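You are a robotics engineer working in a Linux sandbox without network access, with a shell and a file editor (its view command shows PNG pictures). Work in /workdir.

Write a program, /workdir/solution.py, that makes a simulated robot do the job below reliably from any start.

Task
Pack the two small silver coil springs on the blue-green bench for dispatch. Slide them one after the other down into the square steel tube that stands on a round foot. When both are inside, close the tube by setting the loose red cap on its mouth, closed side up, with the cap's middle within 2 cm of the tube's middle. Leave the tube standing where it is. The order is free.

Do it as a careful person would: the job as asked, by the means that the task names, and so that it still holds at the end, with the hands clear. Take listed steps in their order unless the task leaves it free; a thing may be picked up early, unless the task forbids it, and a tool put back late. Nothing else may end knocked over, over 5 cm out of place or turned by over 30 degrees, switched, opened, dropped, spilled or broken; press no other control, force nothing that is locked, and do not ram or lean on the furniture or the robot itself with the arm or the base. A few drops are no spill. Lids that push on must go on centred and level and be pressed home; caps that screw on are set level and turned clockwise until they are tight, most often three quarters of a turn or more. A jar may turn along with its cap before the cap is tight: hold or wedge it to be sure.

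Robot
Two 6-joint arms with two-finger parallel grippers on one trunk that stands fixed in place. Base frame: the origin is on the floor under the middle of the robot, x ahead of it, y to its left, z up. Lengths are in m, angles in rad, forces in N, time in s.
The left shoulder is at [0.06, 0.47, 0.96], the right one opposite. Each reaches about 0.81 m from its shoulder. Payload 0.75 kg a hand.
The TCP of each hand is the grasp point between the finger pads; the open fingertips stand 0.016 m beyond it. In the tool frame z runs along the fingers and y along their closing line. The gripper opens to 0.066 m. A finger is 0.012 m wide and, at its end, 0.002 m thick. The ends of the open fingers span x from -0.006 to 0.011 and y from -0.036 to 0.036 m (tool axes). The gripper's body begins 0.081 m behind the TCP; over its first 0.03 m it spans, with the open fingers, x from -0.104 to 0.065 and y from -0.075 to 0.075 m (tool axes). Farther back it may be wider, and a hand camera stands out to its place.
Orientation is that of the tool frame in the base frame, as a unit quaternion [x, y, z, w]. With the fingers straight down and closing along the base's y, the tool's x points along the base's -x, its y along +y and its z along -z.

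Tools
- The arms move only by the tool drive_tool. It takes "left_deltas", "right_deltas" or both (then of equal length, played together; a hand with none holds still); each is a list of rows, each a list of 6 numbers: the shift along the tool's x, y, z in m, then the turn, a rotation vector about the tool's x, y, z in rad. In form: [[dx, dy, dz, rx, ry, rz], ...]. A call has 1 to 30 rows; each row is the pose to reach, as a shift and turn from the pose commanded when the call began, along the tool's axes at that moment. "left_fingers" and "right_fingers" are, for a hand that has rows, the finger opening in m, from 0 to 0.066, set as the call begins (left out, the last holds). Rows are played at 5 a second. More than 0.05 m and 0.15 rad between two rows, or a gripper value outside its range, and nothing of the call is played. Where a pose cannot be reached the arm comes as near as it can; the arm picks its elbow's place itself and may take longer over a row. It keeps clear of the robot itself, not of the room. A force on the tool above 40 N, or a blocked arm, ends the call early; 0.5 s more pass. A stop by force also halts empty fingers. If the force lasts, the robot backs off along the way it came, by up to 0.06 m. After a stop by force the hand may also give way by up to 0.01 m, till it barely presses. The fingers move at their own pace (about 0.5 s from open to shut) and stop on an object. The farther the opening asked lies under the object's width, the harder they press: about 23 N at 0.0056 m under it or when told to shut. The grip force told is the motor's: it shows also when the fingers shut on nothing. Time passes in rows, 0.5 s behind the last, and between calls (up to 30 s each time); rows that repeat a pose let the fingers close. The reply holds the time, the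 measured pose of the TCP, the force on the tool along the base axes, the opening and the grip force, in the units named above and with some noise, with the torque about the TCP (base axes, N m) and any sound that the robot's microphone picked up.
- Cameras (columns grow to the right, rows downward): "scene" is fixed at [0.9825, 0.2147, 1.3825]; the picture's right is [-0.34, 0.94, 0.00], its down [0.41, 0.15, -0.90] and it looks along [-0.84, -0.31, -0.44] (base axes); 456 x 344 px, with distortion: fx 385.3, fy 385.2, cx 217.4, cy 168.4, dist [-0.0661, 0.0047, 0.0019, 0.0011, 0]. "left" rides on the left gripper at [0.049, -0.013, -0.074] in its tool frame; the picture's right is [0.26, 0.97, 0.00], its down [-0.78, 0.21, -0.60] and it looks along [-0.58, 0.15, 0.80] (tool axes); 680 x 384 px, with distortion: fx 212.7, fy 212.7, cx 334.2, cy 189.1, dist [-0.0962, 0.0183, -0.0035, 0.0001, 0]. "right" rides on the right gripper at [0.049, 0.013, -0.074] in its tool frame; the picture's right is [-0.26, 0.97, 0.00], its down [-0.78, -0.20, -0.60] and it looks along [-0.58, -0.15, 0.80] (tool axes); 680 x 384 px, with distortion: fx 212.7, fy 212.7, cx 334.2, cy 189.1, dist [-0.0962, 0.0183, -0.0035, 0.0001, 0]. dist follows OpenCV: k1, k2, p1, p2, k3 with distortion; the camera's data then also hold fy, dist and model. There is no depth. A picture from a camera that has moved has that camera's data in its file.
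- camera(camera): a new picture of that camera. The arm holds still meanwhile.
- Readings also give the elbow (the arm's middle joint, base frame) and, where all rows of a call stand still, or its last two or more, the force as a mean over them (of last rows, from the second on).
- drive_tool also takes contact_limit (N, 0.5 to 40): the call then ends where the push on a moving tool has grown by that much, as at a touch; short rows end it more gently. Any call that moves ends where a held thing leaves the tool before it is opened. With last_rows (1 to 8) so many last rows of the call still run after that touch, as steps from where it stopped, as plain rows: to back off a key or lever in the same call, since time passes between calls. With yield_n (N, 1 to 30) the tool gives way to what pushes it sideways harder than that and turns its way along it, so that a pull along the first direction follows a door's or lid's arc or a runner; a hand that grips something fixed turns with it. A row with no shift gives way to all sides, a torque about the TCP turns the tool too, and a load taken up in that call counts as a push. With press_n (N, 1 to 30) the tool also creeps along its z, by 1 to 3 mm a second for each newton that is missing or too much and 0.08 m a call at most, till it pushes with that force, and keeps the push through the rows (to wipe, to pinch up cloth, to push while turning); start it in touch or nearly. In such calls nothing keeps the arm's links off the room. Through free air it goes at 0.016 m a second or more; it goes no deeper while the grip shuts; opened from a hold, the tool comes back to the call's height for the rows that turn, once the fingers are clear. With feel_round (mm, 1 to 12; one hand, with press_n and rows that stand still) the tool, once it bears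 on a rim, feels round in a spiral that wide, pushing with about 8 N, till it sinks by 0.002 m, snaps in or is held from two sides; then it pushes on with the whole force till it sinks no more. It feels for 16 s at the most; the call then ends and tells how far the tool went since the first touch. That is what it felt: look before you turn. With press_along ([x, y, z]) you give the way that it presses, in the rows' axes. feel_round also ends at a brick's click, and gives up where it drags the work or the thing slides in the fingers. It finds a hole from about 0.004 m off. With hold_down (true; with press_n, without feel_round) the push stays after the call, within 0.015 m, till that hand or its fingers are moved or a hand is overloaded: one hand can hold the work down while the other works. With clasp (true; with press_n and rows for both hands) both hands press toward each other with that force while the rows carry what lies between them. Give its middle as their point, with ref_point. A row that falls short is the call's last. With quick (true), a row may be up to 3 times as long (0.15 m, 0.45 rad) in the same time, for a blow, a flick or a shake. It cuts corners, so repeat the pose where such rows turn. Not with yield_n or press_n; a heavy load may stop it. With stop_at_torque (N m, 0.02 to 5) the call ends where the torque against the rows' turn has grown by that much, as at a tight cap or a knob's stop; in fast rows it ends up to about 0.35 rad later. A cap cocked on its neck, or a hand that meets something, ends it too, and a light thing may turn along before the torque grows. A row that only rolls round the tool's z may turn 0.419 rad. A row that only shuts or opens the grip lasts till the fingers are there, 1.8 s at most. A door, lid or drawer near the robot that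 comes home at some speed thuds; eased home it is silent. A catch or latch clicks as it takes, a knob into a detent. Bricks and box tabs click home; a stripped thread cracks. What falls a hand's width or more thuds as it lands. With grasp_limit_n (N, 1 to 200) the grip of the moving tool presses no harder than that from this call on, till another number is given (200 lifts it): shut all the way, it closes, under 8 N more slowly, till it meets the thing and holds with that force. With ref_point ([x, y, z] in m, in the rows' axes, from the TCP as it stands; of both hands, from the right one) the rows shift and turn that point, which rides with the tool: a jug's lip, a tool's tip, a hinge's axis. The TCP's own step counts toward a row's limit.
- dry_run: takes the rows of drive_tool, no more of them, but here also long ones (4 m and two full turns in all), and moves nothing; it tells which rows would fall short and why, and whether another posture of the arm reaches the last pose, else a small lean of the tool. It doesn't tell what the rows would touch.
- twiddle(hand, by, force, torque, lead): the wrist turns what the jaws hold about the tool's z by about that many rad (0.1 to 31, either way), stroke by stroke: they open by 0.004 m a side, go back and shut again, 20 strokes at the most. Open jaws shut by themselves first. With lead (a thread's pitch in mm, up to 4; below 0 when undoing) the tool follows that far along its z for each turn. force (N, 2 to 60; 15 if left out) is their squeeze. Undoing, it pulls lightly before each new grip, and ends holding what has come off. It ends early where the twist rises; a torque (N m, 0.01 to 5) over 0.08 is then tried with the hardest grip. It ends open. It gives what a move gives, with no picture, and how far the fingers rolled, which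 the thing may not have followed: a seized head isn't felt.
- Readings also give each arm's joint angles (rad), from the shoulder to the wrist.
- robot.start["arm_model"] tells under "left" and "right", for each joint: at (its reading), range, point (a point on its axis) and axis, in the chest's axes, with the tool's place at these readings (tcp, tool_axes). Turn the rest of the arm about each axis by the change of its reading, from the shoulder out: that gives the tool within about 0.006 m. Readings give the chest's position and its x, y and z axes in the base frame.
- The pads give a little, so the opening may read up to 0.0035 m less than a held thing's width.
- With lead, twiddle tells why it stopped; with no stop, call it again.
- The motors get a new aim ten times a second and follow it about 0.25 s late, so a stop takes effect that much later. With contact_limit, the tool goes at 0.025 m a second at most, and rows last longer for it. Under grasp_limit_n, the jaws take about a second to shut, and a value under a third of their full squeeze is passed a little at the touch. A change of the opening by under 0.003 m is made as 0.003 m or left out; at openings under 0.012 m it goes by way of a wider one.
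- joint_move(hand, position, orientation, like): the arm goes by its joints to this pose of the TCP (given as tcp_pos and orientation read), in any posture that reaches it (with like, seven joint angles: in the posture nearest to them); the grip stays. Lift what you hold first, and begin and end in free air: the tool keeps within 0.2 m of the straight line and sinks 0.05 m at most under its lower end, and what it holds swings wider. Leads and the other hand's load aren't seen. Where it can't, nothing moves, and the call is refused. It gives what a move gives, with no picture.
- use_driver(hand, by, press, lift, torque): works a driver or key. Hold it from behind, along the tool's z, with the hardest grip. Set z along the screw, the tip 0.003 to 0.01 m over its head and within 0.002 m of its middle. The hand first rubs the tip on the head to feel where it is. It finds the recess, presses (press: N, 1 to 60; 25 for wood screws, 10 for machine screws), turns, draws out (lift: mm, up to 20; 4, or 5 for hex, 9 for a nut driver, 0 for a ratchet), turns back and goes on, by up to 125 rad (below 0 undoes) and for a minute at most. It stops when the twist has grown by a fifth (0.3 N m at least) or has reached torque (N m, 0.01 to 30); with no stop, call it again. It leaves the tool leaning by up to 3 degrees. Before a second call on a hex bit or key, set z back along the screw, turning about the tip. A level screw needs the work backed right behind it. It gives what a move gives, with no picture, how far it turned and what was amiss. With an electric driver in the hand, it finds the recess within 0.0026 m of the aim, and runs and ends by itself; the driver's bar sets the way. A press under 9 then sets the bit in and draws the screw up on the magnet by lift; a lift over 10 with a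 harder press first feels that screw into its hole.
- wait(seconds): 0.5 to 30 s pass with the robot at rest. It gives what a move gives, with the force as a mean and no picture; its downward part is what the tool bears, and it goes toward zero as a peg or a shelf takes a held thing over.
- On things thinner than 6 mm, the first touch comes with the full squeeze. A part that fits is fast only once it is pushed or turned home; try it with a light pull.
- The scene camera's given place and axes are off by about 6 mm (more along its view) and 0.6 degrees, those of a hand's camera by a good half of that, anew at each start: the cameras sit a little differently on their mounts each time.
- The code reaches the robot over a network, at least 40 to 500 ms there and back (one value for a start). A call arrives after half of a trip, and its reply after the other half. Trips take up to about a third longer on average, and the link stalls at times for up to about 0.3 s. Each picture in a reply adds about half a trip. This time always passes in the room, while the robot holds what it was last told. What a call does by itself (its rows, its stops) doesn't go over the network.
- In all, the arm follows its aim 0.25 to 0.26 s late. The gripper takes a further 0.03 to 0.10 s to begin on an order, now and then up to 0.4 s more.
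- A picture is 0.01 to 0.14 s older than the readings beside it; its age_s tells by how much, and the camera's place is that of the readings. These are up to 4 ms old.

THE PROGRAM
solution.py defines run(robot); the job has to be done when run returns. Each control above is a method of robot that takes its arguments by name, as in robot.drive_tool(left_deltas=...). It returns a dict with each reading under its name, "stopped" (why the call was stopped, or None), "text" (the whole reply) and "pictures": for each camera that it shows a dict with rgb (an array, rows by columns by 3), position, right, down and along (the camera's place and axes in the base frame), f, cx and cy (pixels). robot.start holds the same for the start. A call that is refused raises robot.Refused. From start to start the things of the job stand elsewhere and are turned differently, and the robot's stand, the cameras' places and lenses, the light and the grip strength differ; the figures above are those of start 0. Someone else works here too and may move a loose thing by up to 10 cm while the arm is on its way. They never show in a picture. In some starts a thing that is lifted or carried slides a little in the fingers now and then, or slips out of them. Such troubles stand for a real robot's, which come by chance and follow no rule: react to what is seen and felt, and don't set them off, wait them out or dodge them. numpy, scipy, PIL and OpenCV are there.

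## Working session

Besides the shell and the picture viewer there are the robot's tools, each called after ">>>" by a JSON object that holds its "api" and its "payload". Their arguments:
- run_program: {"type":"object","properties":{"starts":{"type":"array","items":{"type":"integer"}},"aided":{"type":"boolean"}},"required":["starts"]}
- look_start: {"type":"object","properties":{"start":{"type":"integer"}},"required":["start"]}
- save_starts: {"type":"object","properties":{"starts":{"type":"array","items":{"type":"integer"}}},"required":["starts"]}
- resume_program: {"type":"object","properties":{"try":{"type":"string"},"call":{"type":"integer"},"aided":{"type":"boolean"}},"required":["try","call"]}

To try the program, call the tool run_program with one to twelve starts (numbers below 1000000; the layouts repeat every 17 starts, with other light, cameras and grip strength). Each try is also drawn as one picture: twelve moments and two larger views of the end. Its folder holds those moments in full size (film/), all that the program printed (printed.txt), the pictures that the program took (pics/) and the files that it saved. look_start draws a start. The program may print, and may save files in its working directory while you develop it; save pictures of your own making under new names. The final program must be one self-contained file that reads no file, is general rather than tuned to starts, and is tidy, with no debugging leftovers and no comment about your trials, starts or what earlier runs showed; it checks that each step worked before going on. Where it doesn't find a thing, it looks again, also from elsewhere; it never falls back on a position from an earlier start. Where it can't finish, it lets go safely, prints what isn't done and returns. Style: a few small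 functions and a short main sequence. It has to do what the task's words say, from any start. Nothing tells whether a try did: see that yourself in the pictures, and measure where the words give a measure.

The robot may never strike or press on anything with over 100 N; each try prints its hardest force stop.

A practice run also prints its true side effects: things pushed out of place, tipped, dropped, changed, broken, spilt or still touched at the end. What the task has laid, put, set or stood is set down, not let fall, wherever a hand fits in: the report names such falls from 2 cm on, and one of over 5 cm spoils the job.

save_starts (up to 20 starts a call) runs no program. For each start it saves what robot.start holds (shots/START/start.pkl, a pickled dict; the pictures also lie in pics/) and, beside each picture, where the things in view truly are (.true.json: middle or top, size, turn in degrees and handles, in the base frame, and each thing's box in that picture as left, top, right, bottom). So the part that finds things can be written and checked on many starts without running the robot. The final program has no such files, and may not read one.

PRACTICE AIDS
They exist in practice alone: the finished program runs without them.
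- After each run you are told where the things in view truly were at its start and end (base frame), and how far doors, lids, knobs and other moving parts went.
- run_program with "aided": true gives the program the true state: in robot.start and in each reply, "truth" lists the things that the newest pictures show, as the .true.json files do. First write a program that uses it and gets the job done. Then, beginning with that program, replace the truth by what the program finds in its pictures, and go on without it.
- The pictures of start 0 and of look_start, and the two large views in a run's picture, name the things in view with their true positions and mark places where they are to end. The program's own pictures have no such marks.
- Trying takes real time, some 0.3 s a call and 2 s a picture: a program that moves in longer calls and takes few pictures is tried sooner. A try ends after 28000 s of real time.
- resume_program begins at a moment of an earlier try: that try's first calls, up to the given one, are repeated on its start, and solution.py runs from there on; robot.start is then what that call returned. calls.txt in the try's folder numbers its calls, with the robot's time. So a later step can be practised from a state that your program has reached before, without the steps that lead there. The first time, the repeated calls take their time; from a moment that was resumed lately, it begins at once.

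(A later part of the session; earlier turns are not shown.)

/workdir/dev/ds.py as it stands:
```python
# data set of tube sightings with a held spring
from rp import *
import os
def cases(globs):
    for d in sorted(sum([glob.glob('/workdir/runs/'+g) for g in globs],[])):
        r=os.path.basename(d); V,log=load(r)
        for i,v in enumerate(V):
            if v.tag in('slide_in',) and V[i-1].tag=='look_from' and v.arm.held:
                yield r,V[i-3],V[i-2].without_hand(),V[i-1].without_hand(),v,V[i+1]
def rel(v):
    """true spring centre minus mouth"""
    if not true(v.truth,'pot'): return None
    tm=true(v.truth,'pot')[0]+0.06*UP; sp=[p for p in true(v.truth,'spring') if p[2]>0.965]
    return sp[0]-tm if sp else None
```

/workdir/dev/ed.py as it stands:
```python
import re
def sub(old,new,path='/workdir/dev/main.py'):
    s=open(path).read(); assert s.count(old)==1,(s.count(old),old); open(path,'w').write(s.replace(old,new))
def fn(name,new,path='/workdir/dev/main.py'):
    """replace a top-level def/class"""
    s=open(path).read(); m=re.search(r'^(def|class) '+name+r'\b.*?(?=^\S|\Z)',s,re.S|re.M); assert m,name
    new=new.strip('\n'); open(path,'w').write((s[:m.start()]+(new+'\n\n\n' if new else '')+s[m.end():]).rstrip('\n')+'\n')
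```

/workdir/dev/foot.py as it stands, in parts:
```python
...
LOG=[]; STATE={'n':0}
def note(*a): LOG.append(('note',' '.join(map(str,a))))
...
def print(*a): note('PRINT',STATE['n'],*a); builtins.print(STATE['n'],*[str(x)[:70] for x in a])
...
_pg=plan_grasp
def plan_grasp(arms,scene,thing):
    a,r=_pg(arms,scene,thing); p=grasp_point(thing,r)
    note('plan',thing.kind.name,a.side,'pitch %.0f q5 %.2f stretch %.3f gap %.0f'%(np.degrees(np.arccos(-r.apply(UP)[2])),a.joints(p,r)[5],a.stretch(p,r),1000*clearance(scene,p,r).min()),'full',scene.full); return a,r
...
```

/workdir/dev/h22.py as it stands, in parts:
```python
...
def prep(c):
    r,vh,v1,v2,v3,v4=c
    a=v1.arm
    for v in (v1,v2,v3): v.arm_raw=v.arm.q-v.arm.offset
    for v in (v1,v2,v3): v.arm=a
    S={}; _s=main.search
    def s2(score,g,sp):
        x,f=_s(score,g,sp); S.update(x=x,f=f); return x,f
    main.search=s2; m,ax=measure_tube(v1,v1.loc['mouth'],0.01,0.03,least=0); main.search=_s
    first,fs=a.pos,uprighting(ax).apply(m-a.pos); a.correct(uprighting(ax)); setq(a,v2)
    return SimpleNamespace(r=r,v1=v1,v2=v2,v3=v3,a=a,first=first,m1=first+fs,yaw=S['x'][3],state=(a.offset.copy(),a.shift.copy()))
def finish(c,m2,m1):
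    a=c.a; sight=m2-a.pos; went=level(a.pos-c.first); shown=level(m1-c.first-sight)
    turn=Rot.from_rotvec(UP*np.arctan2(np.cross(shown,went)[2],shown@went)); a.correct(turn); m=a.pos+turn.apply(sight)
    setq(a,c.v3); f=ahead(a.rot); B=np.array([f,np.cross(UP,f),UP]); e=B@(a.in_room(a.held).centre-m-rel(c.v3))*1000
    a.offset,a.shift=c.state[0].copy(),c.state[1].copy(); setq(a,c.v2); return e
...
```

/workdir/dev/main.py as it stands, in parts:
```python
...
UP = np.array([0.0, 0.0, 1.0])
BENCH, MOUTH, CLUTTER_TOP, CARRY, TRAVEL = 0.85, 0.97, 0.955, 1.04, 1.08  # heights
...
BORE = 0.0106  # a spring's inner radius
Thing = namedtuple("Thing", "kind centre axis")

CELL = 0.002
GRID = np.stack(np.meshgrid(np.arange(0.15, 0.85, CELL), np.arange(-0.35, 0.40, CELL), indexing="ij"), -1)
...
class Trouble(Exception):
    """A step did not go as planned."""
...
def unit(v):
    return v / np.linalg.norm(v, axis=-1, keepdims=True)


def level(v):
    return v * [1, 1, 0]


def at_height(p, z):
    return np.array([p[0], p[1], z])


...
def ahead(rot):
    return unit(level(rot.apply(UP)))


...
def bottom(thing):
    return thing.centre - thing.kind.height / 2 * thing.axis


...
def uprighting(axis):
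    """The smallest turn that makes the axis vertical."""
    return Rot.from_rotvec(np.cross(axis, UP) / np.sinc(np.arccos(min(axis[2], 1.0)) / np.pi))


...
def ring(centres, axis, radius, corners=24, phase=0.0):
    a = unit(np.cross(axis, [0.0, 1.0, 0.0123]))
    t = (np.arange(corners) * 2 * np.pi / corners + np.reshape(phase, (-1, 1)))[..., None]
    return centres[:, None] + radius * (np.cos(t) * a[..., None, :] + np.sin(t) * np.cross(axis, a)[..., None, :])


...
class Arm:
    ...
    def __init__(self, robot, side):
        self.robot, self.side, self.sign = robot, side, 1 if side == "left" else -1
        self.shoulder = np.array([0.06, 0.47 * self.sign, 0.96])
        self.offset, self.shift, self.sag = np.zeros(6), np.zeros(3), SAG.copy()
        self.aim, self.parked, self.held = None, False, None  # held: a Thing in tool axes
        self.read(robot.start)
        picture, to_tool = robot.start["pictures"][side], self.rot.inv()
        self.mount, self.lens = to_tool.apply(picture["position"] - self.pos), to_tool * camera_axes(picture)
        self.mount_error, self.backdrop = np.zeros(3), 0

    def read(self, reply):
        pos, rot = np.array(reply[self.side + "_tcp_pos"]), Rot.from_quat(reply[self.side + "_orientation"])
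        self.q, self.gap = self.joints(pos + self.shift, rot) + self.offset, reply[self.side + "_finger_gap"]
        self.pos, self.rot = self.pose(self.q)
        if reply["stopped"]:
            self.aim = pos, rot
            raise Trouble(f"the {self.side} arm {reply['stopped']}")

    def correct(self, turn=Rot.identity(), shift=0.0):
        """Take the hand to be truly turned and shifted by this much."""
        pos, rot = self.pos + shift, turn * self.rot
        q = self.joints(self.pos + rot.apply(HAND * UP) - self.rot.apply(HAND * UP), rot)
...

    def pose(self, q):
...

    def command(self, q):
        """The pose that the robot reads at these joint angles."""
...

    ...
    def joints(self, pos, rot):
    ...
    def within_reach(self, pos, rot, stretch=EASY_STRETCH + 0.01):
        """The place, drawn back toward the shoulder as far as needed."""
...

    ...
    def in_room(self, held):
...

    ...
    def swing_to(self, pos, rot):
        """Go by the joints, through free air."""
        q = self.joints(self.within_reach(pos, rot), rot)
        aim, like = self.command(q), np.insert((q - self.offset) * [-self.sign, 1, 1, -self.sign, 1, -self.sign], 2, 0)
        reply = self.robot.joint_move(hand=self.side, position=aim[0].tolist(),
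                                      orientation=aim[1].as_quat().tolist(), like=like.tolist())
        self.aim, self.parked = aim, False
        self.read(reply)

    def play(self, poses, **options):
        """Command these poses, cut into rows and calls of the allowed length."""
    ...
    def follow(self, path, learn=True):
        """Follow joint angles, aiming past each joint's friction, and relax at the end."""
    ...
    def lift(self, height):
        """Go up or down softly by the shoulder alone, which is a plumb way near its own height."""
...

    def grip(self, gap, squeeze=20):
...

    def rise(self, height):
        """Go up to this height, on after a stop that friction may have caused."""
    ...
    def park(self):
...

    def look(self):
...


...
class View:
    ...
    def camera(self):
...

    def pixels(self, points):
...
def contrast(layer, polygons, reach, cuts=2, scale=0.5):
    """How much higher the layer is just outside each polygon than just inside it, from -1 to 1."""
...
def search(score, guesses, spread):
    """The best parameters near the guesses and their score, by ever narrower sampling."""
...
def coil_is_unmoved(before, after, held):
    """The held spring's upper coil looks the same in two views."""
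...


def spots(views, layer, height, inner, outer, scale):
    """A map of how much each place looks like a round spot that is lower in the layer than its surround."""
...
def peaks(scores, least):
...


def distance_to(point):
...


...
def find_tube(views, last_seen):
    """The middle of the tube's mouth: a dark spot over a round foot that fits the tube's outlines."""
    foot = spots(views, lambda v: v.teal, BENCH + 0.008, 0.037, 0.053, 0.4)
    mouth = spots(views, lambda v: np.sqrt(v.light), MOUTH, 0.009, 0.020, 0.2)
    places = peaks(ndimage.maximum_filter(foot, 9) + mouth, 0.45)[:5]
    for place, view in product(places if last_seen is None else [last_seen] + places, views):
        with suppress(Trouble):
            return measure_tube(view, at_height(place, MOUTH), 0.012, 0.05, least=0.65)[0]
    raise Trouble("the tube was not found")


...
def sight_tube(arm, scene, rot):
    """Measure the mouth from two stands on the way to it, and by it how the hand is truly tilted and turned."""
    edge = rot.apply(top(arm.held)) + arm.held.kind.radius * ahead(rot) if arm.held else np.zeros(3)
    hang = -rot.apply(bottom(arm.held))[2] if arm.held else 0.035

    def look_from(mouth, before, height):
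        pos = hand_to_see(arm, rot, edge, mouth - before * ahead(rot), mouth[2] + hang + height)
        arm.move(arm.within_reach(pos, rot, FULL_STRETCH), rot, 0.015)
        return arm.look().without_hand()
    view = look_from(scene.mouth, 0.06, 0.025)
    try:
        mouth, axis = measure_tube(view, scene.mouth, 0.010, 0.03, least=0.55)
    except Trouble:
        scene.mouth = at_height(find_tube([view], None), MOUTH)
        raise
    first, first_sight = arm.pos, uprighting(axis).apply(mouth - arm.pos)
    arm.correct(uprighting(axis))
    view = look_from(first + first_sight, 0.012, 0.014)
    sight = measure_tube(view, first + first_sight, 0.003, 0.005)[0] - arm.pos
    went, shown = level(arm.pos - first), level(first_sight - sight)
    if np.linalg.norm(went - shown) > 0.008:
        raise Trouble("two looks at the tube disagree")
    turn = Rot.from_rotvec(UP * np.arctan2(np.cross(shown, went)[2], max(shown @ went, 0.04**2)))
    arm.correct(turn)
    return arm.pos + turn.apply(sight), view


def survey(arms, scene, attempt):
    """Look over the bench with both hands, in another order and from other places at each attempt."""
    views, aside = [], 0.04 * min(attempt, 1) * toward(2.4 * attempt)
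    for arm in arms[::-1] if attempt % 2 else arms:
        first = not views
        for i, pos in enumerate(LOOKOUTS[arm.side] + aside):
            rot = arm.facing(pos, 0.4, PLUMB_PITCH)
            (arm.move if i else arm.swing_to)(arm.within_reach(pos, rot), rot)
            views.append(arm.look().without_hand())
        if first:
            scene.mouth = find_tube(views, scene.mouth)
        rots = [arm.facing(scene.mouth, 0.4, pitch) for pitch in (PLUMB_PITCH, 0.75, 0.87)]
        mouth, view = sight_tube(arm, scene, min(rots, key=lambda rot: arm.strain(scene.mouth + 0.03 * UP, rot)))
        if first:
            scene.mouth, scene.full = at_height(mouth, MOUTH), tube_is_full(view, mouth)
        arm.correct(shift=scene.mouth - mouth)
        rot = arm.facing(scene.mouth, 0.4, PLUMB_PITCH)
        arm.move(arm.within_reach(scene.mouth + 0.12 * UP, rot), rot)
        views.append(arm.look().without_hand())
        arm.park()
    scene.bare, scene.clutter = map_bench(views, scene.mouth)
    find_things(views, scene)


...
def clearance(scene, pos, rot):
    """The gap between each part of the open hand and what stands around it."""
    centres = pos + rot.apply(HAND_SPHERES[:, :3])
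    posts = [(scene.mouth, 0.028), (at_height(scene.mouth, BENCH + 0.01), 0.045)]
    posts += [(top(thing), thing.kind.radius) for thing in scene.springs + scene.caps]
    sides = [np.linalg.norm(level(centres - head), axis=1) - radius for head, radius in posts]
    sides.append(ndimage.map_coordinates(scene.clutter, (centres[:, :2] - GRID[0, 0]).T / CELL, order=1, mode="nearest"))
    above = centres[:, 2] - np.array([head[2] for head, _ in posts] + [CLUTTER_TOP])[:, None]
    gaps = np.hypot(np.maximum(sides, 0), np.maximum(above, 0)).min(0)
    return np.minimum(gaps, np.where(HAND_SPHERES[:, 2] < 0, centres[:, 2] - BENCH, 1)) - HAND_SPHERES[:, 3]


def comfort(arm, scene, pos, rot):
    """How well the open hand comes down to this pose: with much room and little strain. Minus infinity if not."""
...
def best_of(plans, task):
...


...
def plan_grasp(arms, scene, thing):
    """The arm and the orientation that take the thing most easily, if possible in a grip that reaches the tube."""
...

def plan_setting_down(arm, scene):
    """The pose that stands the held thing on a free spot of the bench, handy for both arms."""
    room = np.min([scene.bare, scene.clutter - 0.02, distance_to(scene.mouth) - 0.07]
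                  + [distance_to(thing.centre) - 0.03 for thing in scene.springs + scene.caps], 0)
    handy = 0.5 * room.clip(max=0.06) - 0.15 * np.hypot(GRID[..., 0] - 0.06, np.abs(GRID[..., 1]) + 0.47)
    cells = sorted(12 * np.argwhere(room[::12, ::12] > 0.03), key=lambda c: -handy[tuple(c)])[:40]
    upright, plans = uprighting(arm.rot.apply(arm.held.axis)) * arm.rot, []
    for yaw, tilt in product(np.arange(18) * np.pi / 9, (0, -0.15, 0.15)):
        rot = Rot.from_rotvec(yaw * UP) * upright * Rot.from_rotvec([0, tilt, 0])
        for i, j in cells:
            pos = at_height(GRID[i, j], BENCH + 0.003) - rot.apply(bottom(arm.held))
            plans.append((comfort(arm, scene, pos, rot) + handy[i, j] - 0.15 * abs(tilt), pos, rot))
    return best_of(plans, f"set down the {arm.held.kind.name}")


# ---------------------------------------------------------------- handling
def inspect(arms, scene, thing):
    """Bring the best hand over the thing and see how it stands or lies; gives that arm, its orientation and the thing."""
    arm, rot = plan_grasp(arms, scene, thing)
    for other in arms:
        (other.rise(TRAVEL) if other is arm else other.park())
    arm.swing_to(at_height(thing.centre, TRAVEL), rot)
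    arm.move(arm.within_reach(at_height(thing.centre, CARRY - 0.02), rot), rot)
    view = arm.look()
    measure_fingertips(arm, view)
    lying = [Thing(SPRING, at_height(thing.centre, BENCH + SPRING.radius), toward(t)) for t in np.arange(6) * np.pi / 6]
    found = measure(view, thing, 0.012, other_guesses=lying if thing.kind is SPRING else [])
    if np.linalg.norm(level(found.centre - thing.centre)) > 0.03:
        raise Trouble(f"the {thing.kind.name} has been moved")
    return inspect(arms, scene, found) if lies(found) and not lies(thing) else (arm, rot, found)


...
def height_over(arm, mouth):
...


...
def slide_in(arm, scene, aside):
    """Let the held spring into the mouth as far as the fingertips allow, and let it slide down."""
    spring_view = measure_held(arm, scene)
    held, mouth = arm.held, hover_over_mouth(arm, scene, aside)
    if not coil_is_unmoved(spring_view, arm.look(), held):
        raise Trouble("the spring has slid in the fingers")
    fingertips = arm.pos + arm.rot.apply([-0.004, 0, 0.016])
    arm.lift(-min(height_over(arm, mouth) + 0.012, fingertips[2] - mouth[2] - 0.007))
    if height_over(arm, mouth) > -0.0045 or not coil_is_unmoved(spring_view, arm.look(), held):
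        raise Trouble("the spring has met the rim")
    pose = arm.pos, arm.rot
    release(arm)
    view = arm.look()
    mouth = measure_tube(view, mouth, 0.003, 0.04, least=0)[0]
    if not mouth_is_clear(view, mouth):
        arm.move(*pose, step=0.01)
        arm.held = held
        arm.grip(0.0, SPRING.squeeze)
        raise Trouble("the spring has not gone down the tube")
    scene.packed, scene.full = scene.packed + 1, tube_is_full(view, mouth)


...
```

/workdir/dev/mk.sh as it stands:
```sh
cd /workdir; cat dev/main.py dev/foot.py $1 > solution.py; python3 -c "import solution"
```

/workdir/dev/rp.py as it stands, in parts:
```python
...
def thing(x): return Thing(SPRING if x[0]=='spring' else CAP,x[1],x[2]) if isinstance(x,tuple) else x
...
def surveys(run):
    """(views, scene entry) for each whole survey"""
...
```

View /tmp/a.png

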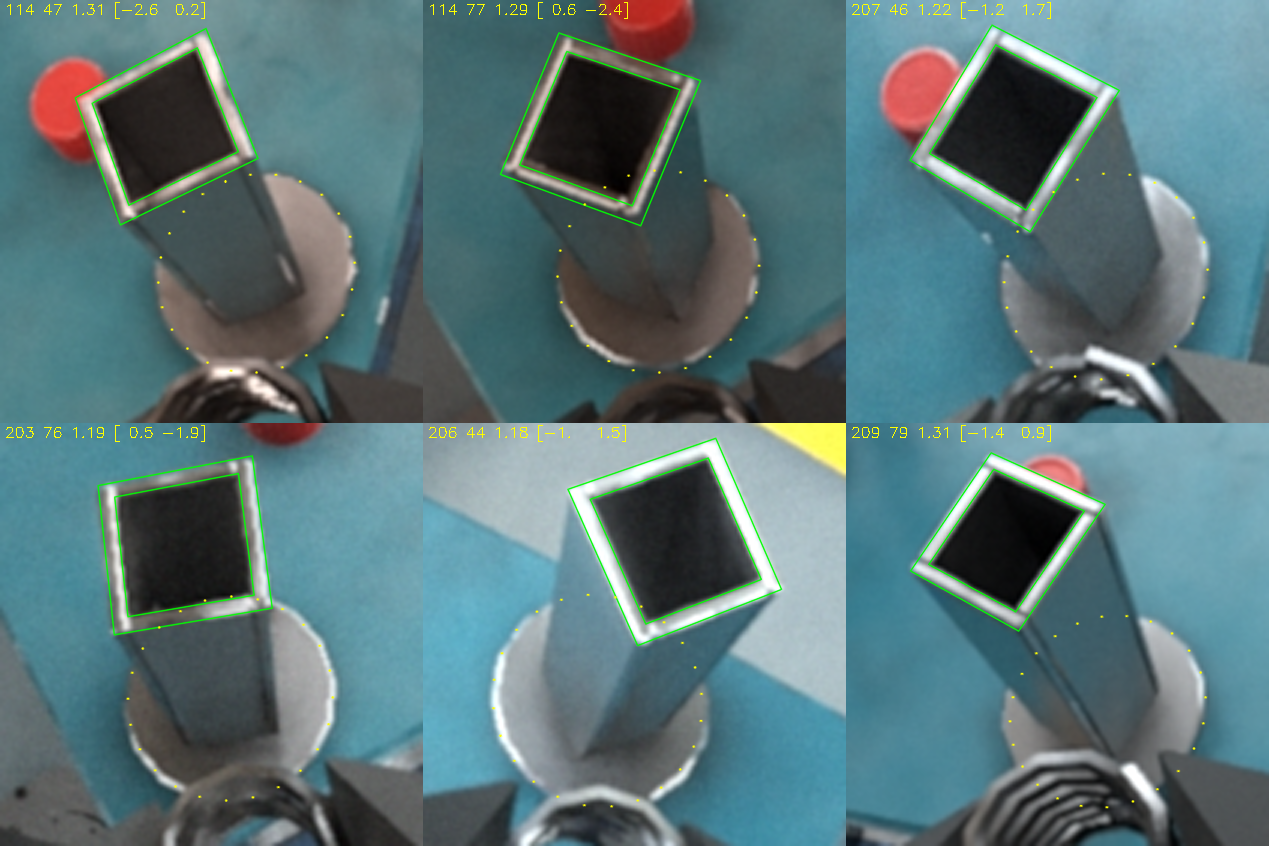

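```bash
cd /workdir/dev && cat > h25.py <<'E'
from h22 import *
def j2(slack=0.0007,across=0.003,w=0.01,wa=0.0,wfar=1.0,wo=.5,wl=0,sc=.4,drop=0.001,half=0.016,wz=0,minreach=1):
    def f(c):
        fw=unit(level(c.a.pos-c.first)); D=np.array([fw,np.cross(UP,fw)]); sp=np.array([.003,.003,.003,.05,slack,across])
        def ts(view,m,y,reach):
            inner,outer=(view.pixels(ring(m-drop*UP,UP,h*2**.5,4,y)) for h in (half,.02))
            s=contrast(view.light,inner,reach,10,sc)+wo*contrast(view.teal,outer,reach,10)
            if wl: s=s-wl*contrast(view.light,outer,reach,10,sc)
            return s
        def score(x,reach):
            m=c.m1+x[:,:3]; y=c.yaw+x[:,3]; reach=max(reach,minreach)
            return ts(c.v2,m,y,reach)+wfar*ts(c.v1,m+x[:,4:]@D,y,reach)-np.square(x/sp)@[0,0,wz,0,w,wa]
        x,fit=search(score,[np.zeros(6)]*2,sp); return c.m1+x[:3],c.m1+x[:3]+x[4:]@D
    return f
if __name__=='__main__':
    C=[prep(c) for c in cases(sys.argv[2:])]
    for name in sys.argv[1].split(';'):
        f=eval(name); E=np.array([finish(c,*f(c)) for c in C]); np.set_printoptions(precision=2)
        d=np.abs(E-E.mean(0)); print('%-30s'%name,'mean',E.mean(0),'sd',E.std(0),'max',d.max(0),[C[i].r[9:]+'/%d'%C[i].v3.n for i in d.argmax(0)],flush=True)
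E
(python3 h25.py 'j2();j2(wa=.1);j2(wa=.3);j2(wo=1);j2(wo=0);j2(wl=.5);j2(wl=1);j2(w=.04)' '011*' '012*' > /tmp/o1 &
python3 h25.py 'j2(sc=.2);j2(sc=1);j2(half=.0162);j2(wz=.02);j2(minreach=1.5);j2(wfar=.5);j2(wfar=2);j2(w=.003)' '011*' '012*' >/tmp/o2; wait); cat /tmp/o1 /tmp/o2
```

```text
j2()                           mean [ 0.39 -0.14  0.9 ] sd [0.82 0.83 1.64] max [2.03 2.36 4.06] ['205/80', '113/146', '205/80']
j2(wa=.1)                      mean [ 0.41 -0.13  0.84] sd [0.83 0.82 1.61] max [2.09 2.27 4.14] ['205/80', '113/146', '205/80']
j2(wa=.3)                      mean [ 0.44 -0.1   0.78] sd [0.8  0.85 1.57] max [2.09 2.18 4.19] ['205/80', '113/146', '205/80']
j2(wo=1)                       mean [ 0.6  -0.1   0.53] sd [0.87 0.84 1.62] max [1.8  2.3  4.06] ['205/80', '113/146', '201/81']
j2(wo=0)                       mean [-0.   -0.21  1.59] sd [0.93 0.87 2.14] max [2.55 2.47 4.6 ] ['205/80', '113/146', '205/80']
j2(wl=.5)                      mean [ 0.08 -0.12  1.49] sd [0.75 0.74 1.64] max [1.53 1.99 4.23] ['205/80', '113/146', '4/52']
j2(wl=1)                       mean [-0.12 -0.13  1.93] sd [0.86 0.73 1.77] max [2.35 1.58 4.75] ['205/80', '113/146', '4/52']
j2(w=.04)                      mean [ 0.32 -0.15  1.21] sd [0.8  0.82 1.82] max [1.86 2.35 4.42] ['205/80', '113/146', '205/80']
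j2(sc=.2)                      mean [ 0.5  -0.16  0.67] sd [0.85 0.81 1.69] max [2.02 2.36 4.11] ['205/80', '113/146', '205/80']
j2(sc=1)                       mean [ 0.47 -0.09  0.86] sd [0.89 0.83 1.66] max [1.77 2.29 3.87] ['205/80', '113/146', '205/80']
j2(half=.0162)                 mean [-0.1  -0.12  1.98] sd [0.87 0.83 1.68] max [2.26 2.57 4.17] ['205/80', '113/146', '205/80']
j2(wz=.02)                     mean [ 0.39 -0.11  0.9 ] sd [1.06 0.88 1.96] max [3.78 2.36 5.61] ['114/82', '113/146', '114/82']
j2(minreach=1.5)               mean [ 0.33 -0.15  0.98] sd [0.9  0.82 1.75] max [2.62 2.43 5.03] ['205/80', '113/146', '205/80']
j2(wfar=.5)                    mean [ 0.44 -0.14  0.82] sd [0.81 0.82 1.63] max [1.85 2.37 3.75] ['205/80', '113/146', '205/80']
j2(wfar=2)                     mean [ 0.37 -0.13  0.93] sd [0.87 0.84 1.68] max [2.2  2.31 4.35] ['205/80', '113/146', '205/80']
j2(w=.003)                     mean [ 0.45 -0.12  0.71] sd [0.88 0.84 1.6 ] max [2.31 2.32 4.03] ['205/80', '113/146', '205/80']
```

```bash
cd /workdir/dev && cat t3.py; (python3 h25.py 'j2(wl=.7,wo=.7);j2(wl=.5,wa=.1);j2(wl=.7,wo=.5,wa=.1);j2(wl=1,wo=1)' '011*' '012*' > /tmp/o1 &
python3 h25.py 'j2(wl=.6,wo=.5,sc=.25);j2(wl=.6,wo=.5,w=.03);j2(wl=.6,drop=.002);j2(wl=.6,wfar=.6)' '011*' '012*' >/tmp/o2; wait); cat /tmp/o1 /tmp/o2
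```

```text
from rp import *
import os,main
# offline: tube finding, planning, set-down planning
for d in sorted(glob.glob('/workdir/runs/010_*')):
    r=os.path.basename(d)
    for S,e in list(surveys(r))[:1]:
        sc=SimpleNamespace(mouth=e[2],packed=0); sc.bare,sc.clutter=map_bench(S,sc.mouth); find_things(S,sc); arms=[S[0].arm,S[-1].arm]; s=r[9:]
        fits=[]; _s=main.search
        def spy(*a):
            x,f=_s(*a); fits.append(f); return x,f
        main.search=spy
        for vs in (S[:3],S[4:7]):
            fits.clear()
            try: p=find_tube(vs,None); s+=' tube %.0f (%s)'%(1000*np.linalg.norm(level(p-sc.mouth)),' '.join('%.2f'%f for f in fits))
            except Trouble: s+=' NO tube (%s)'%' '.join('%.2f'%f for f in fits)
        main.search=_s
        t=time.time()
        for L in (sc.springs,sc.springs,sc.caps):
            th=L.pop(); a,rot=plan_grasp(arms,sc,th); p=grasp_point(th,rot)
            s+=' | %s p%.0f st %.3f gap %.0f'%(a.side[0],np.degrees(np.arccos(-rot.apply(UP)[2])),a.stretch(p,rot),1000*clearance(sc,p,rot).min())
        s+=' t %.1f'%(time.time()-t); t=time.time()
        a.held=Thing(SPRING,np.array([0,0,0.014]),np.array([0,0,-1.])); p,rot=plan_setting_down(a,sc); s+=' down %s p%.0f t %.1f'%(p*1000,np.degrees(np.arccos(-rot.apply(UP)[2])),time.time()-t)
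        print(s,flush=True)
j2(wl=.7,wo=.7)                mean [ 0.09 -0.11  1.49] sd [0.78 0.73 1.66] max [1.53 1.86 4.51] ['205/80', '113/146', '4/52']
j2(wl=.5,wa=.1)                mean [ 0.09 -0.13  1.47] sd [0.75 0.71 1.64] max [1.52 1.95 4.27] ['205/80', '113/146', '4/52']
j2(wl=.7,wo=.5,wa=.1)          mean [ 0.   -0.11  1.66] sd [0.78 0.7  1.67] max [1.66 1.73 4.54] ['205/80', '113/146', '4/52']
j2(wl=1,wo=1)                  mean [ 0.13 -0.13  1.49] sd [0.79 0.72 1.7 ] max [1.59 1.63 4.8 ] ['4/52', '113/146', '4/52']
j2(wl=.6,wo=.5,sc=.25)         mean [-0.13 -0.12  1.93] sd [0.91 0.75 1.82] max [2.31 1.74 4.62] ['205/80', '113/146', '4/52']
j2(wl=.6,wo=.5,w=.03)          mean [-0.01 -0.13  1.73] sd [0.75 0.74 1.74] max [1.47 1.96 4.56] ['4/52', '113/146', '4/52']
j2(wl=.6,drop=.002)            mean [ 0.03 -0.11  0.6 ] sd [0.77 0.74 1.65] max [1.59 1.95 4.35] ['205/80', '113/146', '4/52']
j2(wl=.6,wfar=.6)              mean [ 0.11 -0.11  1.47] sd [0.74 0.75 1.63] max [1.48 1.95 4.41] ['205/80', '113/146', '4/52']
```

```bash
cd /workdir/dev && cp main.py main_v3.py && cat > /tmp/e.py <<'E'
import sys; sys.path.insert(0,'/workdir/dev')
from ed import *
fn('measure_tube','''
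def rim_score(view, mouth, axis, yaw, reach):
    """How well a light, colourless square rim round a dark hole shows at these places."""
    inner, outer = (view.pixels(ring(mouth - 0.002 * axis, axis, half * 2**0.5, 4, yaw)) for half in (0.016, 0.020))
    return (contrast(view.light, inner, reach, 10, 0.4)
            + 0.5 * (contrast(view.teal, outer, reach, 10) - contrast(view.light, outer, reach, 10, 0.4)))


def measure_tube(view, mouth, doubt, lean_doubt, least):
    """The middle of the tube's mouth and the tube's axis."""
    spread = np.array([doubt, doubt, min(doubt, 0.007), 0.3, lean_doubt, lean_doubt])

    def axes(x):
        return unit(np.c_[x[:, 4:], np.ones(len(x))])

    def score(x, reach):
        foot = view.pixels(ring(x[:, :3] - 0.119 * axes(x), axes(x), 0.0445))
        return (rim_score(view, x[:, :3], axes(x), x[:, 3], reach) + 0.5 * contrast(view.teal, foot, reach)
                - 0.003 * np.square((x - np.r_[mouth, 0, 0, 0]) / spread)[:, [2, 4, 5]].sum(1))
    x, fit = search(score, [np.r_[mouth, yaw, 0, 0] for yaw in YAWS], spread)
    if fit < least:
        raise Trouble("the tube's open mouth is not where it was expected")
    return x[:3], axes(x[None])[0]


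def triangulate_mouth(far, near, mouth):
    """The mouth as two views show it together, and the turn by which the hand's heading is read wrong."""
    went = level(near.camera()[0] - far.camera()[0])
    drift = np.array([unit(went), np.cross(UP, unit(went))])
    spread = np.array([0.003, 0.003, 0.003, 0.3, 0.0007, 0.003])

    def score(x, reach):
        return (rim_score(near, x[:, :3], UP, x[:, 3], reach)
                + rim_score(far, x[:, :3] + x[:, 4:] @ drift, UP, x[:, 3], reach)
                - np.square(x / spread)[:, 4:] @ [0.01, 0.08])
    x, fit = search(score, [np.r_[mouth, yaw, 0, 0] for yaw in YAWS], spread)
    if fit < 1.0:
        raise Trouble("two looks at the tube disagree")
    return x[:3], Rot.from_rotvec(-UP * x[5] / max(np.linalg.norm(went), 0.04))
''')
sub('''Thing = namedtuple("Thing", "kind centre axis")
''','''YAWS = np.arange(6) * np.pi / 12  # how the square tube may be turned
Thing = namedtuple("Thing", "kind centre axis")
''')
s=open('/workdir/dev/main.py').read()
a=s.index("    view = look_from(scene.mouth, 0.06, 0.025)"); b=s.index("def survey")
s=s[:a]+'''    far = look_from(scene.mouth, 0.06, 0.025)
    try:
        mouth, axis = measure_tube(far, scene.mouth, 0.010, 0.03, least=0.65)
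    except Trouble:
        scene.mouth = at_height(find_tube([far], None), MOUTH)
        raise
    mouth = arm.pos + uprighting(axis).apply(mouth - arm.pos)
    arm.correct(uprighting(axis))
    near = look_from(mouth, 0.012, 0.014)
    mouth, turn = triangulate_mouth(far, near, mouth)
    arm.correct(turn)
    return arm.pos + turn.apply(mouth - arm.pos), near


'''+s[b:]
open('/workdir/dev/main.py','w').write(s)
E
python3 /tmp/e.py && cat > h26.py <<'E'
from h22 import *
fits=[]; _s=main.search
def spy(*a):
    x,f=_s(*a); fits.append(f); return x,f
main.search=spy
E=[]
for r,vh,v1,v2,v3,v4 in cases(sys.argv[1:]):
    a=v1.arm; raws=[v.arm.q-v.arm.offset for v in (v1,v2,v3)]; vs=[v1,v2]
    for v in vs: v.arm=a; v.without_hand=lambda v=v:v
    def mv(*_): a.q=raws.pop(0)+a.offset; a.pos,a.rot=a.pose(a.q)
    a.move=mv; a.look=lambda: vs.pop(0)
    m,_=sight_tube(a,SimpleNamespace(mouth=v1.loc['mouth']),a.rot); mv()
    f=ahead(a.rot); B=np.array([f,np.cross(UP,f),UP]); E.append(B@(a.in_room(a.held).centre-m-rel(v3))*1000)
E=np.array(E); np.set_printoptions(precision=2); print(E.mean(0),E.std(0),np.abs(E).max(0)); print(np.sort(fits[::2])[:8],np.sort(fits[1::2])[:8])
E
python3 h26.py '011*' '012*' &
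cat > t6.py <<'E'
from rp import *
import os
T=[];F=[]
for d in sorted(sum([glob.glob('/workdir/runs/'+g) for g in sys.argv[1:]],[])):
    r=os.path.basename(d)
    for S,e in list(surveys(r))[:1]:
        for vs in (S[:3],S[4:7]):
            foot = spots(vs, lambda v: v.teal, BENCH + 0.008, 0.037, 0.053, 0.4); mouth = spots(vs, lambda v: np.sqrt(v.light), MOUTH, 0.009, 0.020, 0.2)
            places = peaks(ndimage.maximum_filter(foot, 9) + mouth, 0.45)[:3]; s=r[9:]+vs[0].arm.side[0]
            S_={}; _s=main.search
            def spy(*a):
                x,f=_s(*a); S_['f']=f; return x,f
            main.search=spy
            for p in places:
                s+=' |'
                for v in vs:
                    m=measure_tube(v,at_height(p,MOUTH),0.012,0.05,-9)[0]; ok=np.linalg.norm(level(m-e[2]))<0.02
                    s+=' %.2f%s'%(S_['f'],'*' if ok else '')
            main.search=_s; print(s,flush=True)
E
python3 t6.py '011*' '012*'; wait
```

```text
113r | 1.64* 0.92* 0.20* | 0.03 0.23 0.28 | 0.11 0.23 0.10
113l | 1.68* 1.12* 0.60* | 0.44 0.32 0.34 | 0.37 0.25 0.24
114r | 1.50* 0.28* 1.11* | 0.33 0.38 0.18 | 0.01 0.25 0.27
114l | 0.97* 1.59* 1.24* | 0.05 0.14 0.35 | 0.33 0.32 0.26
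4r | 1.64* 0.04 1.36* | 0.15* 0.25 0.24 | 0.11 0.19 0.32
4l | 0.19* 1.45* 1.32* | 0.30 0.42 0.25 | 0.09 0.32 0.33
8r | 1.70* 0.87* 1.12* | 0.07 0.16 0.25 | 0.07 0.26 0.25
8l | 1.81* 1.42* 0.22* | 0.06 0.35 0.41 | 0.44 0.47 0.26
[ 0.03 -0.09  0.13] [0.73 0.72 1.58] [1.51 1.78 3.58]
[1.13 1.32 1.34 1.35 1.37 1.37 1.38 1.38] [1.75 1.88 1.88 1.93 1.98 2.   2.05 2.1 ]
200r | 0.20* 1.38* 1.39* | 0.14 0.37 0.35 | 0.02 0.41 0.14
200l | 1.42* 1.45* 0.33* | 0.28 0.33 0.35 | 0.26 0.00 0.25
201r | 1.73* 1.17* 0.21* | 0.01 0.24 0.24 | 0.07 0.25 0.09
201l | 1.71* 1.09* 0.20* | 0.24 0.45 0.34 | 0.31 -0.00 0.32
202r | 1.54* 1.23* 1.32* | 0.25 0.22 0.31 | 0.14 0.20 0.39
202l | 1.55* 1.37* 0.09* | 0.06 0.32 0.35 | 0.35 0.44 0.21
203r | 0.74* 1.49* 1.29* | 0.01 0.28 0.33 | 0.12 0.40 0.14
203l | 1.69* 1.63* 0.53* | 0.50 0.37 0.37 | 0.35 0.13 0.23
204r | 1.61* 1.06* 0.50* | 0.27 0.14 0.18 | 0.10 0.09 0.35
204l | 1.85* 1.21* 0.28 | 0.06 0.12 0.37 | 0.38 0.39 0.33
205r | 1.71* 0.17* 1.09* | 0.17 0.32 0.28 | 0.36 0.39 0.15
205l | 1.68* 1.52* 1.00* | 0.13 0.56 0.38 | 0.41 0.27 0.18
206r | 1.75* 0.80* 1.23* | -0.00 0.17 0.16 | -0.00 0.17 0.16
206l | 1.42* 1.46* 0.42* | 0.26 0.10 0.42 | 0.27 -0.00 0.18
207r | 0.89* 1.46* 1.47* | 0.02 0.28 0.34 | 0.01 0.41 0.15
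207l | 1.73* 1.66* 0.71* | 0.30 0.36 0.39 | 0.32 0.22 0.26
209r | 1.66* 0.08* 1.22* | 0.01 0.31 0.22 | 0.32 0.28 0.15
209l | 0.84* 1.72* 1.52* | 0.35 0.32 0.24 | 0.27 0.24 0.20
210r | 1.56* 0.37* 1.16* | 0.26 0.18 0.21 | 0.24 0.17 0.23
210l | 0.50* 1.45* 1.47* | 0.24 0.25 0.27 | 0.20 0.23 0.27
211r | 1.69* 0.10* 1.43* | 0.34 0.30 0.22 | 0.35 0.25 0.16
211l | 0.84* 1.31* 0.99* | 0.27 0.14 0.31 | 0.27 0.33 0.21
213r | 1.34* 1.03* 0.98* | 0.23 0.33 0.17 | 0.24 0.15 0.27
213l | 1.55* 1.34* 0.18* | 0.32 0.39 0.21 | 0.05 0.14 0.32
```

```bash
cd /workdir/dev && cat > /tmp/e.py <<'E'
import sys; sys.path.insert(0,'/workdir/dev')
from ed import *
sub("0.012, 0.05, least=0.65)","0.012, 0.05, least=0.85)")
sub("0.010, 0.03, least=0.65)","0.010, 0.03, least=0.75)")
sub("    if fit < 1.0:\n","    if fit < 1.3:\n")
sub('''        """Go by the joints, through free air."""
        q = self.joints(self.within_reach(pos, rot), rot)
        aim, like = self.command(q), np.insert((q - self.offset) * [-self.sign, 1, 1, -self.sign, 1, -self.sign], 2, 0)
        reply = self.robot.joint_move(hand=self.side, position=aim[0].tolist(),
                                      orientation=aim[1].as_quat().tolist(), like=like.tolist())
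        self.aim, self.parked = aim, False
        self.read(reply)
''','''        """Go by the joints, through free air; if the robot finds no way, by a straight one."""
        pos, self.parked = self.within_reach(pos, rot), False
        q = self.joints(pos, rot)
        aim, like = self.command(q), np.insert((q - self.offset) * [-self.sign, 1, 1, -self.sign, 1, -self.sign], 2, 0)
        try:
            reply = self.robot.joint_move(hand=self.side, position=aim[0].tolist(),
                                          orientation=aim[1].as_quat().tolist(), like=like.tolist())
        except self.robot.Refused:
            way = zip(np.linspace(self.pos, pos, 25), (self.pose(step)[1] for step in np.linspace(self.q, q, 25)))
            self.follow([self.joints(self.within_reach(*pose), pose[1]) for pose in way])
        else:
            self.aim = aim
            self.read(reply)
''')
sub("self.aim, self.parked, self.held = None, False, None  # held: a Thing in tool axes\n        self.read(robot.start)\n",
    "self.parked, self.held = False, None  # held: a Thing in tool axes\n        self.read(robot.start)\n        self.aim = self.pos, self.rot\n")
sub('''    sides.append(ndimage.map_coordinates(scene.clutter, (centres[:, :2] - GRID[0, 0]).T / CELL, order=1, mode="nearest"))
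''','''    cells = (centres[:, :2] - GRID[0, 0]).T / CELL
    sides.append(ndimage.map_coordinates(scene.clutter, cells, order=1, mode="nearest"))
''')
sub('''    """Bring the best hand over the thing and see how it stands or lies; gives that arm, its orientation and the thing."""
    arm, rot = plan_grasp(arms, scene, thing)
    for other in arms:
        (other.rise(TRAVEL) if other is arm else other.park())
''','''    """See from above how the thing stands or lies; gives the arm over it, its orientation and the thing."""
    arm, rot = plan_grasp(arms, scene, thing)
    arms[arm is arms[0]].park()
    arm.rise(TRAVEL)
''')
sub('''    fingertips = arm.pos + arm.rot.apply([-0.004, 0, 0.016])
    arm.lift(-min(height_over(arm, mouth) + 0.012, fingertips[2] - mouth[2] - 0.007))
    if height_over(arm, mouth) > -0.0045 or not coil_is_unmoved(spring_view, arm.look(), held):
        raise Trouble("the spring has met the rim")
''','''    depth = min(0.012, arm.rot.apply([-0.004, 0, 0.016] - bottom(held))[2] - 0.007)
    for shortfall in (0.0075, 0.004):
        if height_over(arm, mouth) + depth > 0.003:
            arm.lift(-height_over(arm, mouth) - depth)
            if height_over(arm, mouth) + depth > shortfall or not coil_is_unmoved(spring_view, arm.look(), held):
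                raise Trouble("the spring has met the rim")
''')
fn('plan_setting_down','''
def plan_setting_down(arm, scene):
    """The pose that puts the held thing on a free spot of the bench, if possible upright and handy for both arms."""
    room = np.min([scene.bare, scene.clutter - 0.02, distance_to(scene.mouth) - 0.07]
                  + [distance_to(thing.centre) - 0.03 for thing in scene.springs + scene.caps], 0)
    handy = 0.5 * room.clip(max=0.06) - 0.15 * np.hypot(GRID[..., 0] - 0.06, np.abs(GRID[..., 1]) + 0.47)
    cells = sorted(12 * np.argwhere(room[::12, ::12] > 0.03), key=lambda c: -handy[tuple(c)])[:30]
    held, upright, plans = arm.held, uprighting(arm.rot.apply(arm.held.axis)) * arm.rot, []
    for yaw, tilt in product(np.arange(18) * np.pi / 9, (0, -0.15, 0.15, -0.35, 0.35, -1.57, 1.57)):
        rot = Rot.from_rotvec(yaw * UP) * upright * Rot.from_rotvec([0, tilt, 0])
        for i, j in cells:
            pos = at_height(GRID[i, j], BENCH + 0.003 + held.kind.radius * abs(np.sin(tilt))) - rot.apply(bottom(held))
            plans.append((comfort(arm, scene, pos, rot) + handy[i, j] - 0.15 * abs(tilt), pos, rot))
    return best_of(plans, f"set down the {held.kind.name}")
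''')
E
python3 /tmp/e.py; cat > hook.py <<'E'


# ---- provoked troubles (dev only)
def which():
    t=[t for t in LOG[0][1]['truth'] if 'pot' in t['name']][0]; return int(round(abs(t['yaw'])))
_mh=measure_held
def measure_held(arm,scene):
    v=_mh(arm,scene); k=arm.held.kind.name; STATE[k]=STATE.get(k,0)+1
    if k==DROP and STATE[k]==1:
        note('HOOK drop',STATE['n']); arm.play([arm.aim]*2,**{arm.side+'_fingers':0.045}); arm.grip(0.0)
    return v
E
sed -i "s/^def plan_grasp(arms,scene,thing):/def plan_grasp(arms,scene,thing):/" foot.py; (cat hook.py; echo "DROP='spring'") > /tmp/hk.py; sh mk.sh /tmp/hk.py; grep -n "holds()" main.py
```

```text
713:    if not arm.holds():
811:            if attempt == 5 or not arm.holds():
819:        if arm.holds():
```

>>> {"api": "run_program", "payload": {"starts": [206,201,203,204,210,211], "aided": true}}

```text
start 206: the program ran to its end; ended at 278 s after 173 calls; force stops 0; side effects: none; picture: runs/013_start206/film.png
truly, at the start (base frame, m): medium coil spring middle [0.33, 0.166, 0.87], turned 71.0 degrees; rod pot middle [0.393, -0.02, 0.91], turned -41.0 degrees; medium coil spring middle [0.607, 0.014, 0.87], turned 153.0 degrees; lid middle [0.43, 0.09, 0.861], turned 0.0 degrees; empty small spool middle [0.455, 0.28, 0.9], turned -134.0 degrees; empty small spool middle [0.57, 0.28, 0.9], turned -167.0 degrees
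truly, at the end (base frame, m): rod pot middle [0.393, -0.019, 0.91], turned -41.0 degrees; lid middle [0.393, -0.02, 0.981], turned -17.0 degrees; small wire spool middle [0.42, 0.555, 1.027], turned 102.0 degrees; hand winder supply pin middle [0.42, 0.555, 0.963], turned to 0.0 degrees (shut 0.0, open 360.0); empty small spool middle [0.455, 0.28, 0.9], turned -134.0 degrees; hand winder reset button middle [0.55, 0.455, 0.91], slid to -0.0 (shut 0.0, open 0.004); empty small spool middle [0.57, 0.28, 0.9], turned -167.0 degrees
truly, parts that move: hand winder supply pin turns from 0 (shut) to 360 (open) degrees: 0 at the start, 0 to 0 on the way, 0 at the end; hand winder reset button slides from 0 (shut) to 4 (open) mm: -0 at the start, -0 to -0 on the way, -0 at the end; hand winder crank handle turns from 0 (shut) to 360 (open) degrees: 0 at the start, 0 to 0 on the way, 0 at the end; setter bench shims drawer slides from 0 (shut) to 392 (open) mm: 0 at the start, 0 to 0 on the way, 0 at the end
53 Looking again: the spring has slid in the fingers

start 201: the program ran to its end; ended at 443 s after 268 calls; force stops 0; side effects: none; picture: runs/013_start201/film.png
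truly, at the start (base frame, m): medium coil spring middle [0.345, 0.164, 0.87], turned 79.0 degrees; rod pot middle [0.314, -0.009, 0.91], turned 27.0 degrees; medium coil spring middle [0.592, -0.06, 0.87], turned 178.0 degrees; lid middle [0.43, 0.04, 0.861], turned 0.0 degrees; empty small spool middle [0.455, 0.23, 0.9], turned -134.0 degrees; empty small spool middle [0.57, 0.23, 0.9], turned -167.0 degrees; small wire spool middle [0.42, 0.505, 1.027], turned 102.0 degrees; hand winder supply pin middle [0.42, 0.505, 0.963], turned to 0.0 degrees (shut 0.0, open 360.0); hand winder reset button middle [0.55, 0.405, 0.91], slid to -0.0 (shut 0.0, open 0.004)
truly, at the end (base frame, m): medium coil spring middle [0.488, 0.338, 0.864], turned -145.0 degrees; rod pot middle [0.314, -0.009, 0.91], turned 27.0 degrees; medium coil spring middle [0.314, -0.009, 0.884], turned -172.0 degrees; lid middle [0.43, 0.04, 0.861], turned 0.0 degrees; small wire spool middle [0.42, 0.505, 1.027], turned 102.0 degrees; hand winder supply pin middle [0.42, 0.505, 0.963], turned to 0.0 degrees (shut 0.0, open 360.0); empty small spool middle [0.455, 0.23, 0.9], turned -134.0 degrees; empty small spool middle [0.57, 0.23, 0.9], turned -167.0 degrees; hand winder take-up pin middle [0.62, 0.505, 0.964], turned to 0.0 degrees (shut 0.0, open 360.0)
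truly, parts that move: hand winder supply pin turns from 0 (shut) to 360 (open) degrees: 0 at the start, 0 to 0 on the way, 0 at the end; hand winder reset button slides from 0 (shut) to 4 (open) mm: -0 at the start, -0 to -0 on the way, -0 at the end; hand winder take-up pin turns from 0 (shut) to 360 (open) degrees: 0 at the start, 0 to 0 on the way, 0 at the end; hand winder crank handle turns from 0 (shut) to 360 (open) degrees: 0 at the start, 0 to 0 on the way, 0 at the end; setter bench shims drawer slides from 0 (shut) to 392 (open) mm: 0 at the start, 0 to 0 on the way, 0 at the end
51 Looking again: the spring has slid in the fingers
109 Looking again: a spring was not found
138 Looking again: a spring was not found
164 Looking again: a spring was not found
190 Looking again: a spring was not found
216 Looking again: a spring was not found
242 Looking again: a spring was not found
268 Looking again: a spring was not found
268 Not done: the cap is not on the tube, and 1 of 2 springs were seen to go in.

start 203: the program ran to its end; ended at 266 s after 173 calls; force stops 0; side effects: none; picture: runs/013_start203/film.png
truly, at the start (base frame, m): medium coil spring middle [0.34, 0.136, 0.87], turned 79.0 degrees; rod pot middle [0.344, -0.117, 0.91], turned -112.0 degrees; medium coil spring middle [0.557, -0.102, 0.87], turned -159.0 degrees; lid middle [0.43, -0.01, 0.861], turned 0.0 degrees; empty small spool middle [0.455, 0.18, 0.9], turned -134.0 degrees; empty small spool middle [0.57, 0.18, 0.9], turned -167.0 degrees; small wire spool middle [0.42, 0.455, 1.027], turned 102.0 degrees; hand winder supply pin middle [0.42, 0.455, 0.963], turned to 0.0 degrees (shut 0.0, open 360.0)
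truly, at the end (base frame, m): rod pot middle [0.343, -0.117, 0.91], turned -112.0 degrees; lid middle [0.345, -0.116, 0.981], turned -13.0 degrees; small wire spool middle [0.42, 0.455, 1.027], turned 102.0 degrees; empty small spool middle [0.455, 0.18, 0.9], turned -134.0 degrees; empty small spool middle [0.57, 0.18, 0.9], turned -167.0 degrees
truly, parts that move: hand winder supply pin turns from 0 (shut) to 360 (open) degrees: 0 at the start, 0 to 0 on the way, 0 at the end; hand winder take-up pin turns from 0 (shut) to 360 (open) degrees: 0 at the start, 0 to 0 on the way, 0 at the end; hand winder reset button slides from 0 (shut) to 4 (open) mm: -0 at the start, -0 to -0 on the way, -0 at the end; hand winder crank handle turns from 0 (shut) to 360 (open) degrees: 0 at the start, 0 to 0 on the way, 0 at the end; setter bench shims drawer slides from 0 (shut) to 392 (open) mm: 0 at the start, 0 to 0 on the way, 0 at the end
52 Looking again: the spring has slid in the fingers

start 204: the program ran to its end; ended at 252 s after 175 calls; force stops 0; side effects: none; picture: runs/013_start204/film.png
truly, at the start (base frame, m): medium coil spring middle [0.465, 0.117, 0.87], turned -85.0 degrees; rod pot middle [0.365, -0.013, 0.91], turned -165.0 degrees; medium coil spring middle [0.545, -0.079, 0.87], turned 84.0 degrees; lid middle [0.48, 0.04, 0.861], turned 0.0 degrees; empty small spool middle [0.505, 0.23, 0.9], turned -134.0 degrees; small wire spool middle [0.47, 0.505, 1.027], turned 102.0 degrees; empty small spool middle [0.62, 0.23, 0.9], turned -167.0 degrees; hand winder supply pin middle [0.47, 0.505, 0.963], turned to 0.0 degrees (shut 0.0, open 360.0)
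truly, at the end (base frame, m): rod pot middle [0.365, -0.013, 0.91], turned -165.0 degrees; lid middle [0.365, -0.013, 0.981], turned -20.0 degrees; hand winder supply pin middle [0.47, 0.505, 0.963], turned to 0.0 degrees (shut 0.0, open 360.0); empty small spool middle [0.505, 0.23, 0.9], turned -134.0 degrees; hand winder reset button middle [0.6, 0.405, 0.91], slid to -0.0 (shut 0.0, open 0.004)
truly, parts that move: hand winder supply pin turns from 0 (shut) to 360 (open) degrees: 0 at the start, 0 to 0 on the way, 0 at the end; hand winder reset button slides from 0 (shut) to 4 (open) mm: -0 at the start, -0 to -0 on the way, -0 at the end; hand winder crank handle turns from 0 (shut) to 360 (open) degrees: 0 at the start, 0 to 0 on the way, 0 at the end; setter bench shims drawer slides from 0 (shut) to 392 (open) mm: 0 at the start, 0 to 0 on the way, 0 at the end
51 Looking again: the spring has slid in the fingers

start 210: the program ran to its end; ended at 355 s after 206 calls; force stops 0; side effects: none; picture: runs/013_start210/film.png
truly, at the start (base frame, m): medium coil spring middle [0.376, 0.202, 0.87], turned -175.0 degrees; rod pot middle [0.42, -0.063, 0.91], turned 37.0 degrees; medium coil spring middle [0.55, 0.019, 0.87], turned 77.0 degrees; lid middle [0.48, 0.04, 0.861], turned 0.0 degrees; empty small spool middle [0.505, 0.23, 0.9], turned -134.0 degrees; small wire spool middle [0.47, 0.505, 1.027], turned 102.0 degrees; hand winder supply pin middle [0.47, 0.505, 0.963], turned to 0.0 degrees (shut 0.0, open 360.0); empty small spool middle [0.62, 0.23, 0.9], turned -167.0 degrees; hand winder reset button middle [0.6, 0.405, 0.91], slid to -0.0 (shut 0.0, open 0.004)
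truly, at the end (base frame, m): rod pot middle [0.42, -0.063, 0.91], turned 37.0 degrees; lid middle [0.42, -0.065, 0.981], turned -8.0 degrees; small wire spool middle [0.47, 0.505, 1.027], turned 102.0 degrees; hand winder supply pin middle [0.47, 0.505, 0.963], turned to 0.0 degrees (shut 0.0, open 360.0); empty small spool middle [0.505, 0.23, 0.9], turned -134.0 degrees
truly, parts that move: hand winder supply pin turns from 0 (shut) to 360 (open) degrees: 0 at the start, 0 to 0 on the way, 0 at the end; hand winder reset button slides from 0 (shut) to 4 (open) mm: -0 at the start, -0 to -0 on the way, -0 at the end; hand winder crank handle turns from 0 (shut) to 360 (open) degrees: 0 at the start, 0 to 0 on the way, 0 at the end; setter bench shims drawer slides from 0 (shut) to 392 (open) mm: 0 at the start, 0 to 0 on the way, 0 at the end
52 Looking again: the spring has slid in the fingers
111 Looking again: a spring was not found
162 Trying again: the spring has met the rim

start 211: the program ran to its end; ended at 303 s after 181 calls; force stops 0; side effects: none; picture: runs/013_start211/film.png
truly, at the start (base frame, m): medium coil spring middle [0.504, 0.144, 0.87], turned -109.0 degrees; rod pot middle [0.436, -0.024, 0.91], turned -13.0 degrees; medium coil spring middle [0.609, 0.012, 0.87], turned -114.0 degrees; lid middle [0.53, 0.09, 0.861], turned 0.0 degrees; empty small spool middle [0.555, 0.28, 0.9], turned -134.0 degrees
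truly, at the end (base frame, m): rod pot middle [0.436, -0.024, 0.91], turned -13.0 degrees; lid middle [0.436, -0.025, 0.981], turned -5.0 degrees; empty small spool middle [0.555, 0.28, 0.9], turned -134.0 degrees
truly, parts that move: hand winder supply pin turns from 0 (shut) to 360 (open) degrees: 0 at the start, 0 to 0 on the way, 0 at the end; hand winder crank handle turns from 0 (shut) to 360 (open) degrees: 0 at the start, 0 to 0 on the way, 0 at the end; setter bench shims drawer slides from 0 (shut) to 392 (open) mm: 0 at the start, 0 to 0 on the way, 0 at the end
52 Looking again: the spring has slid in the fingers
```

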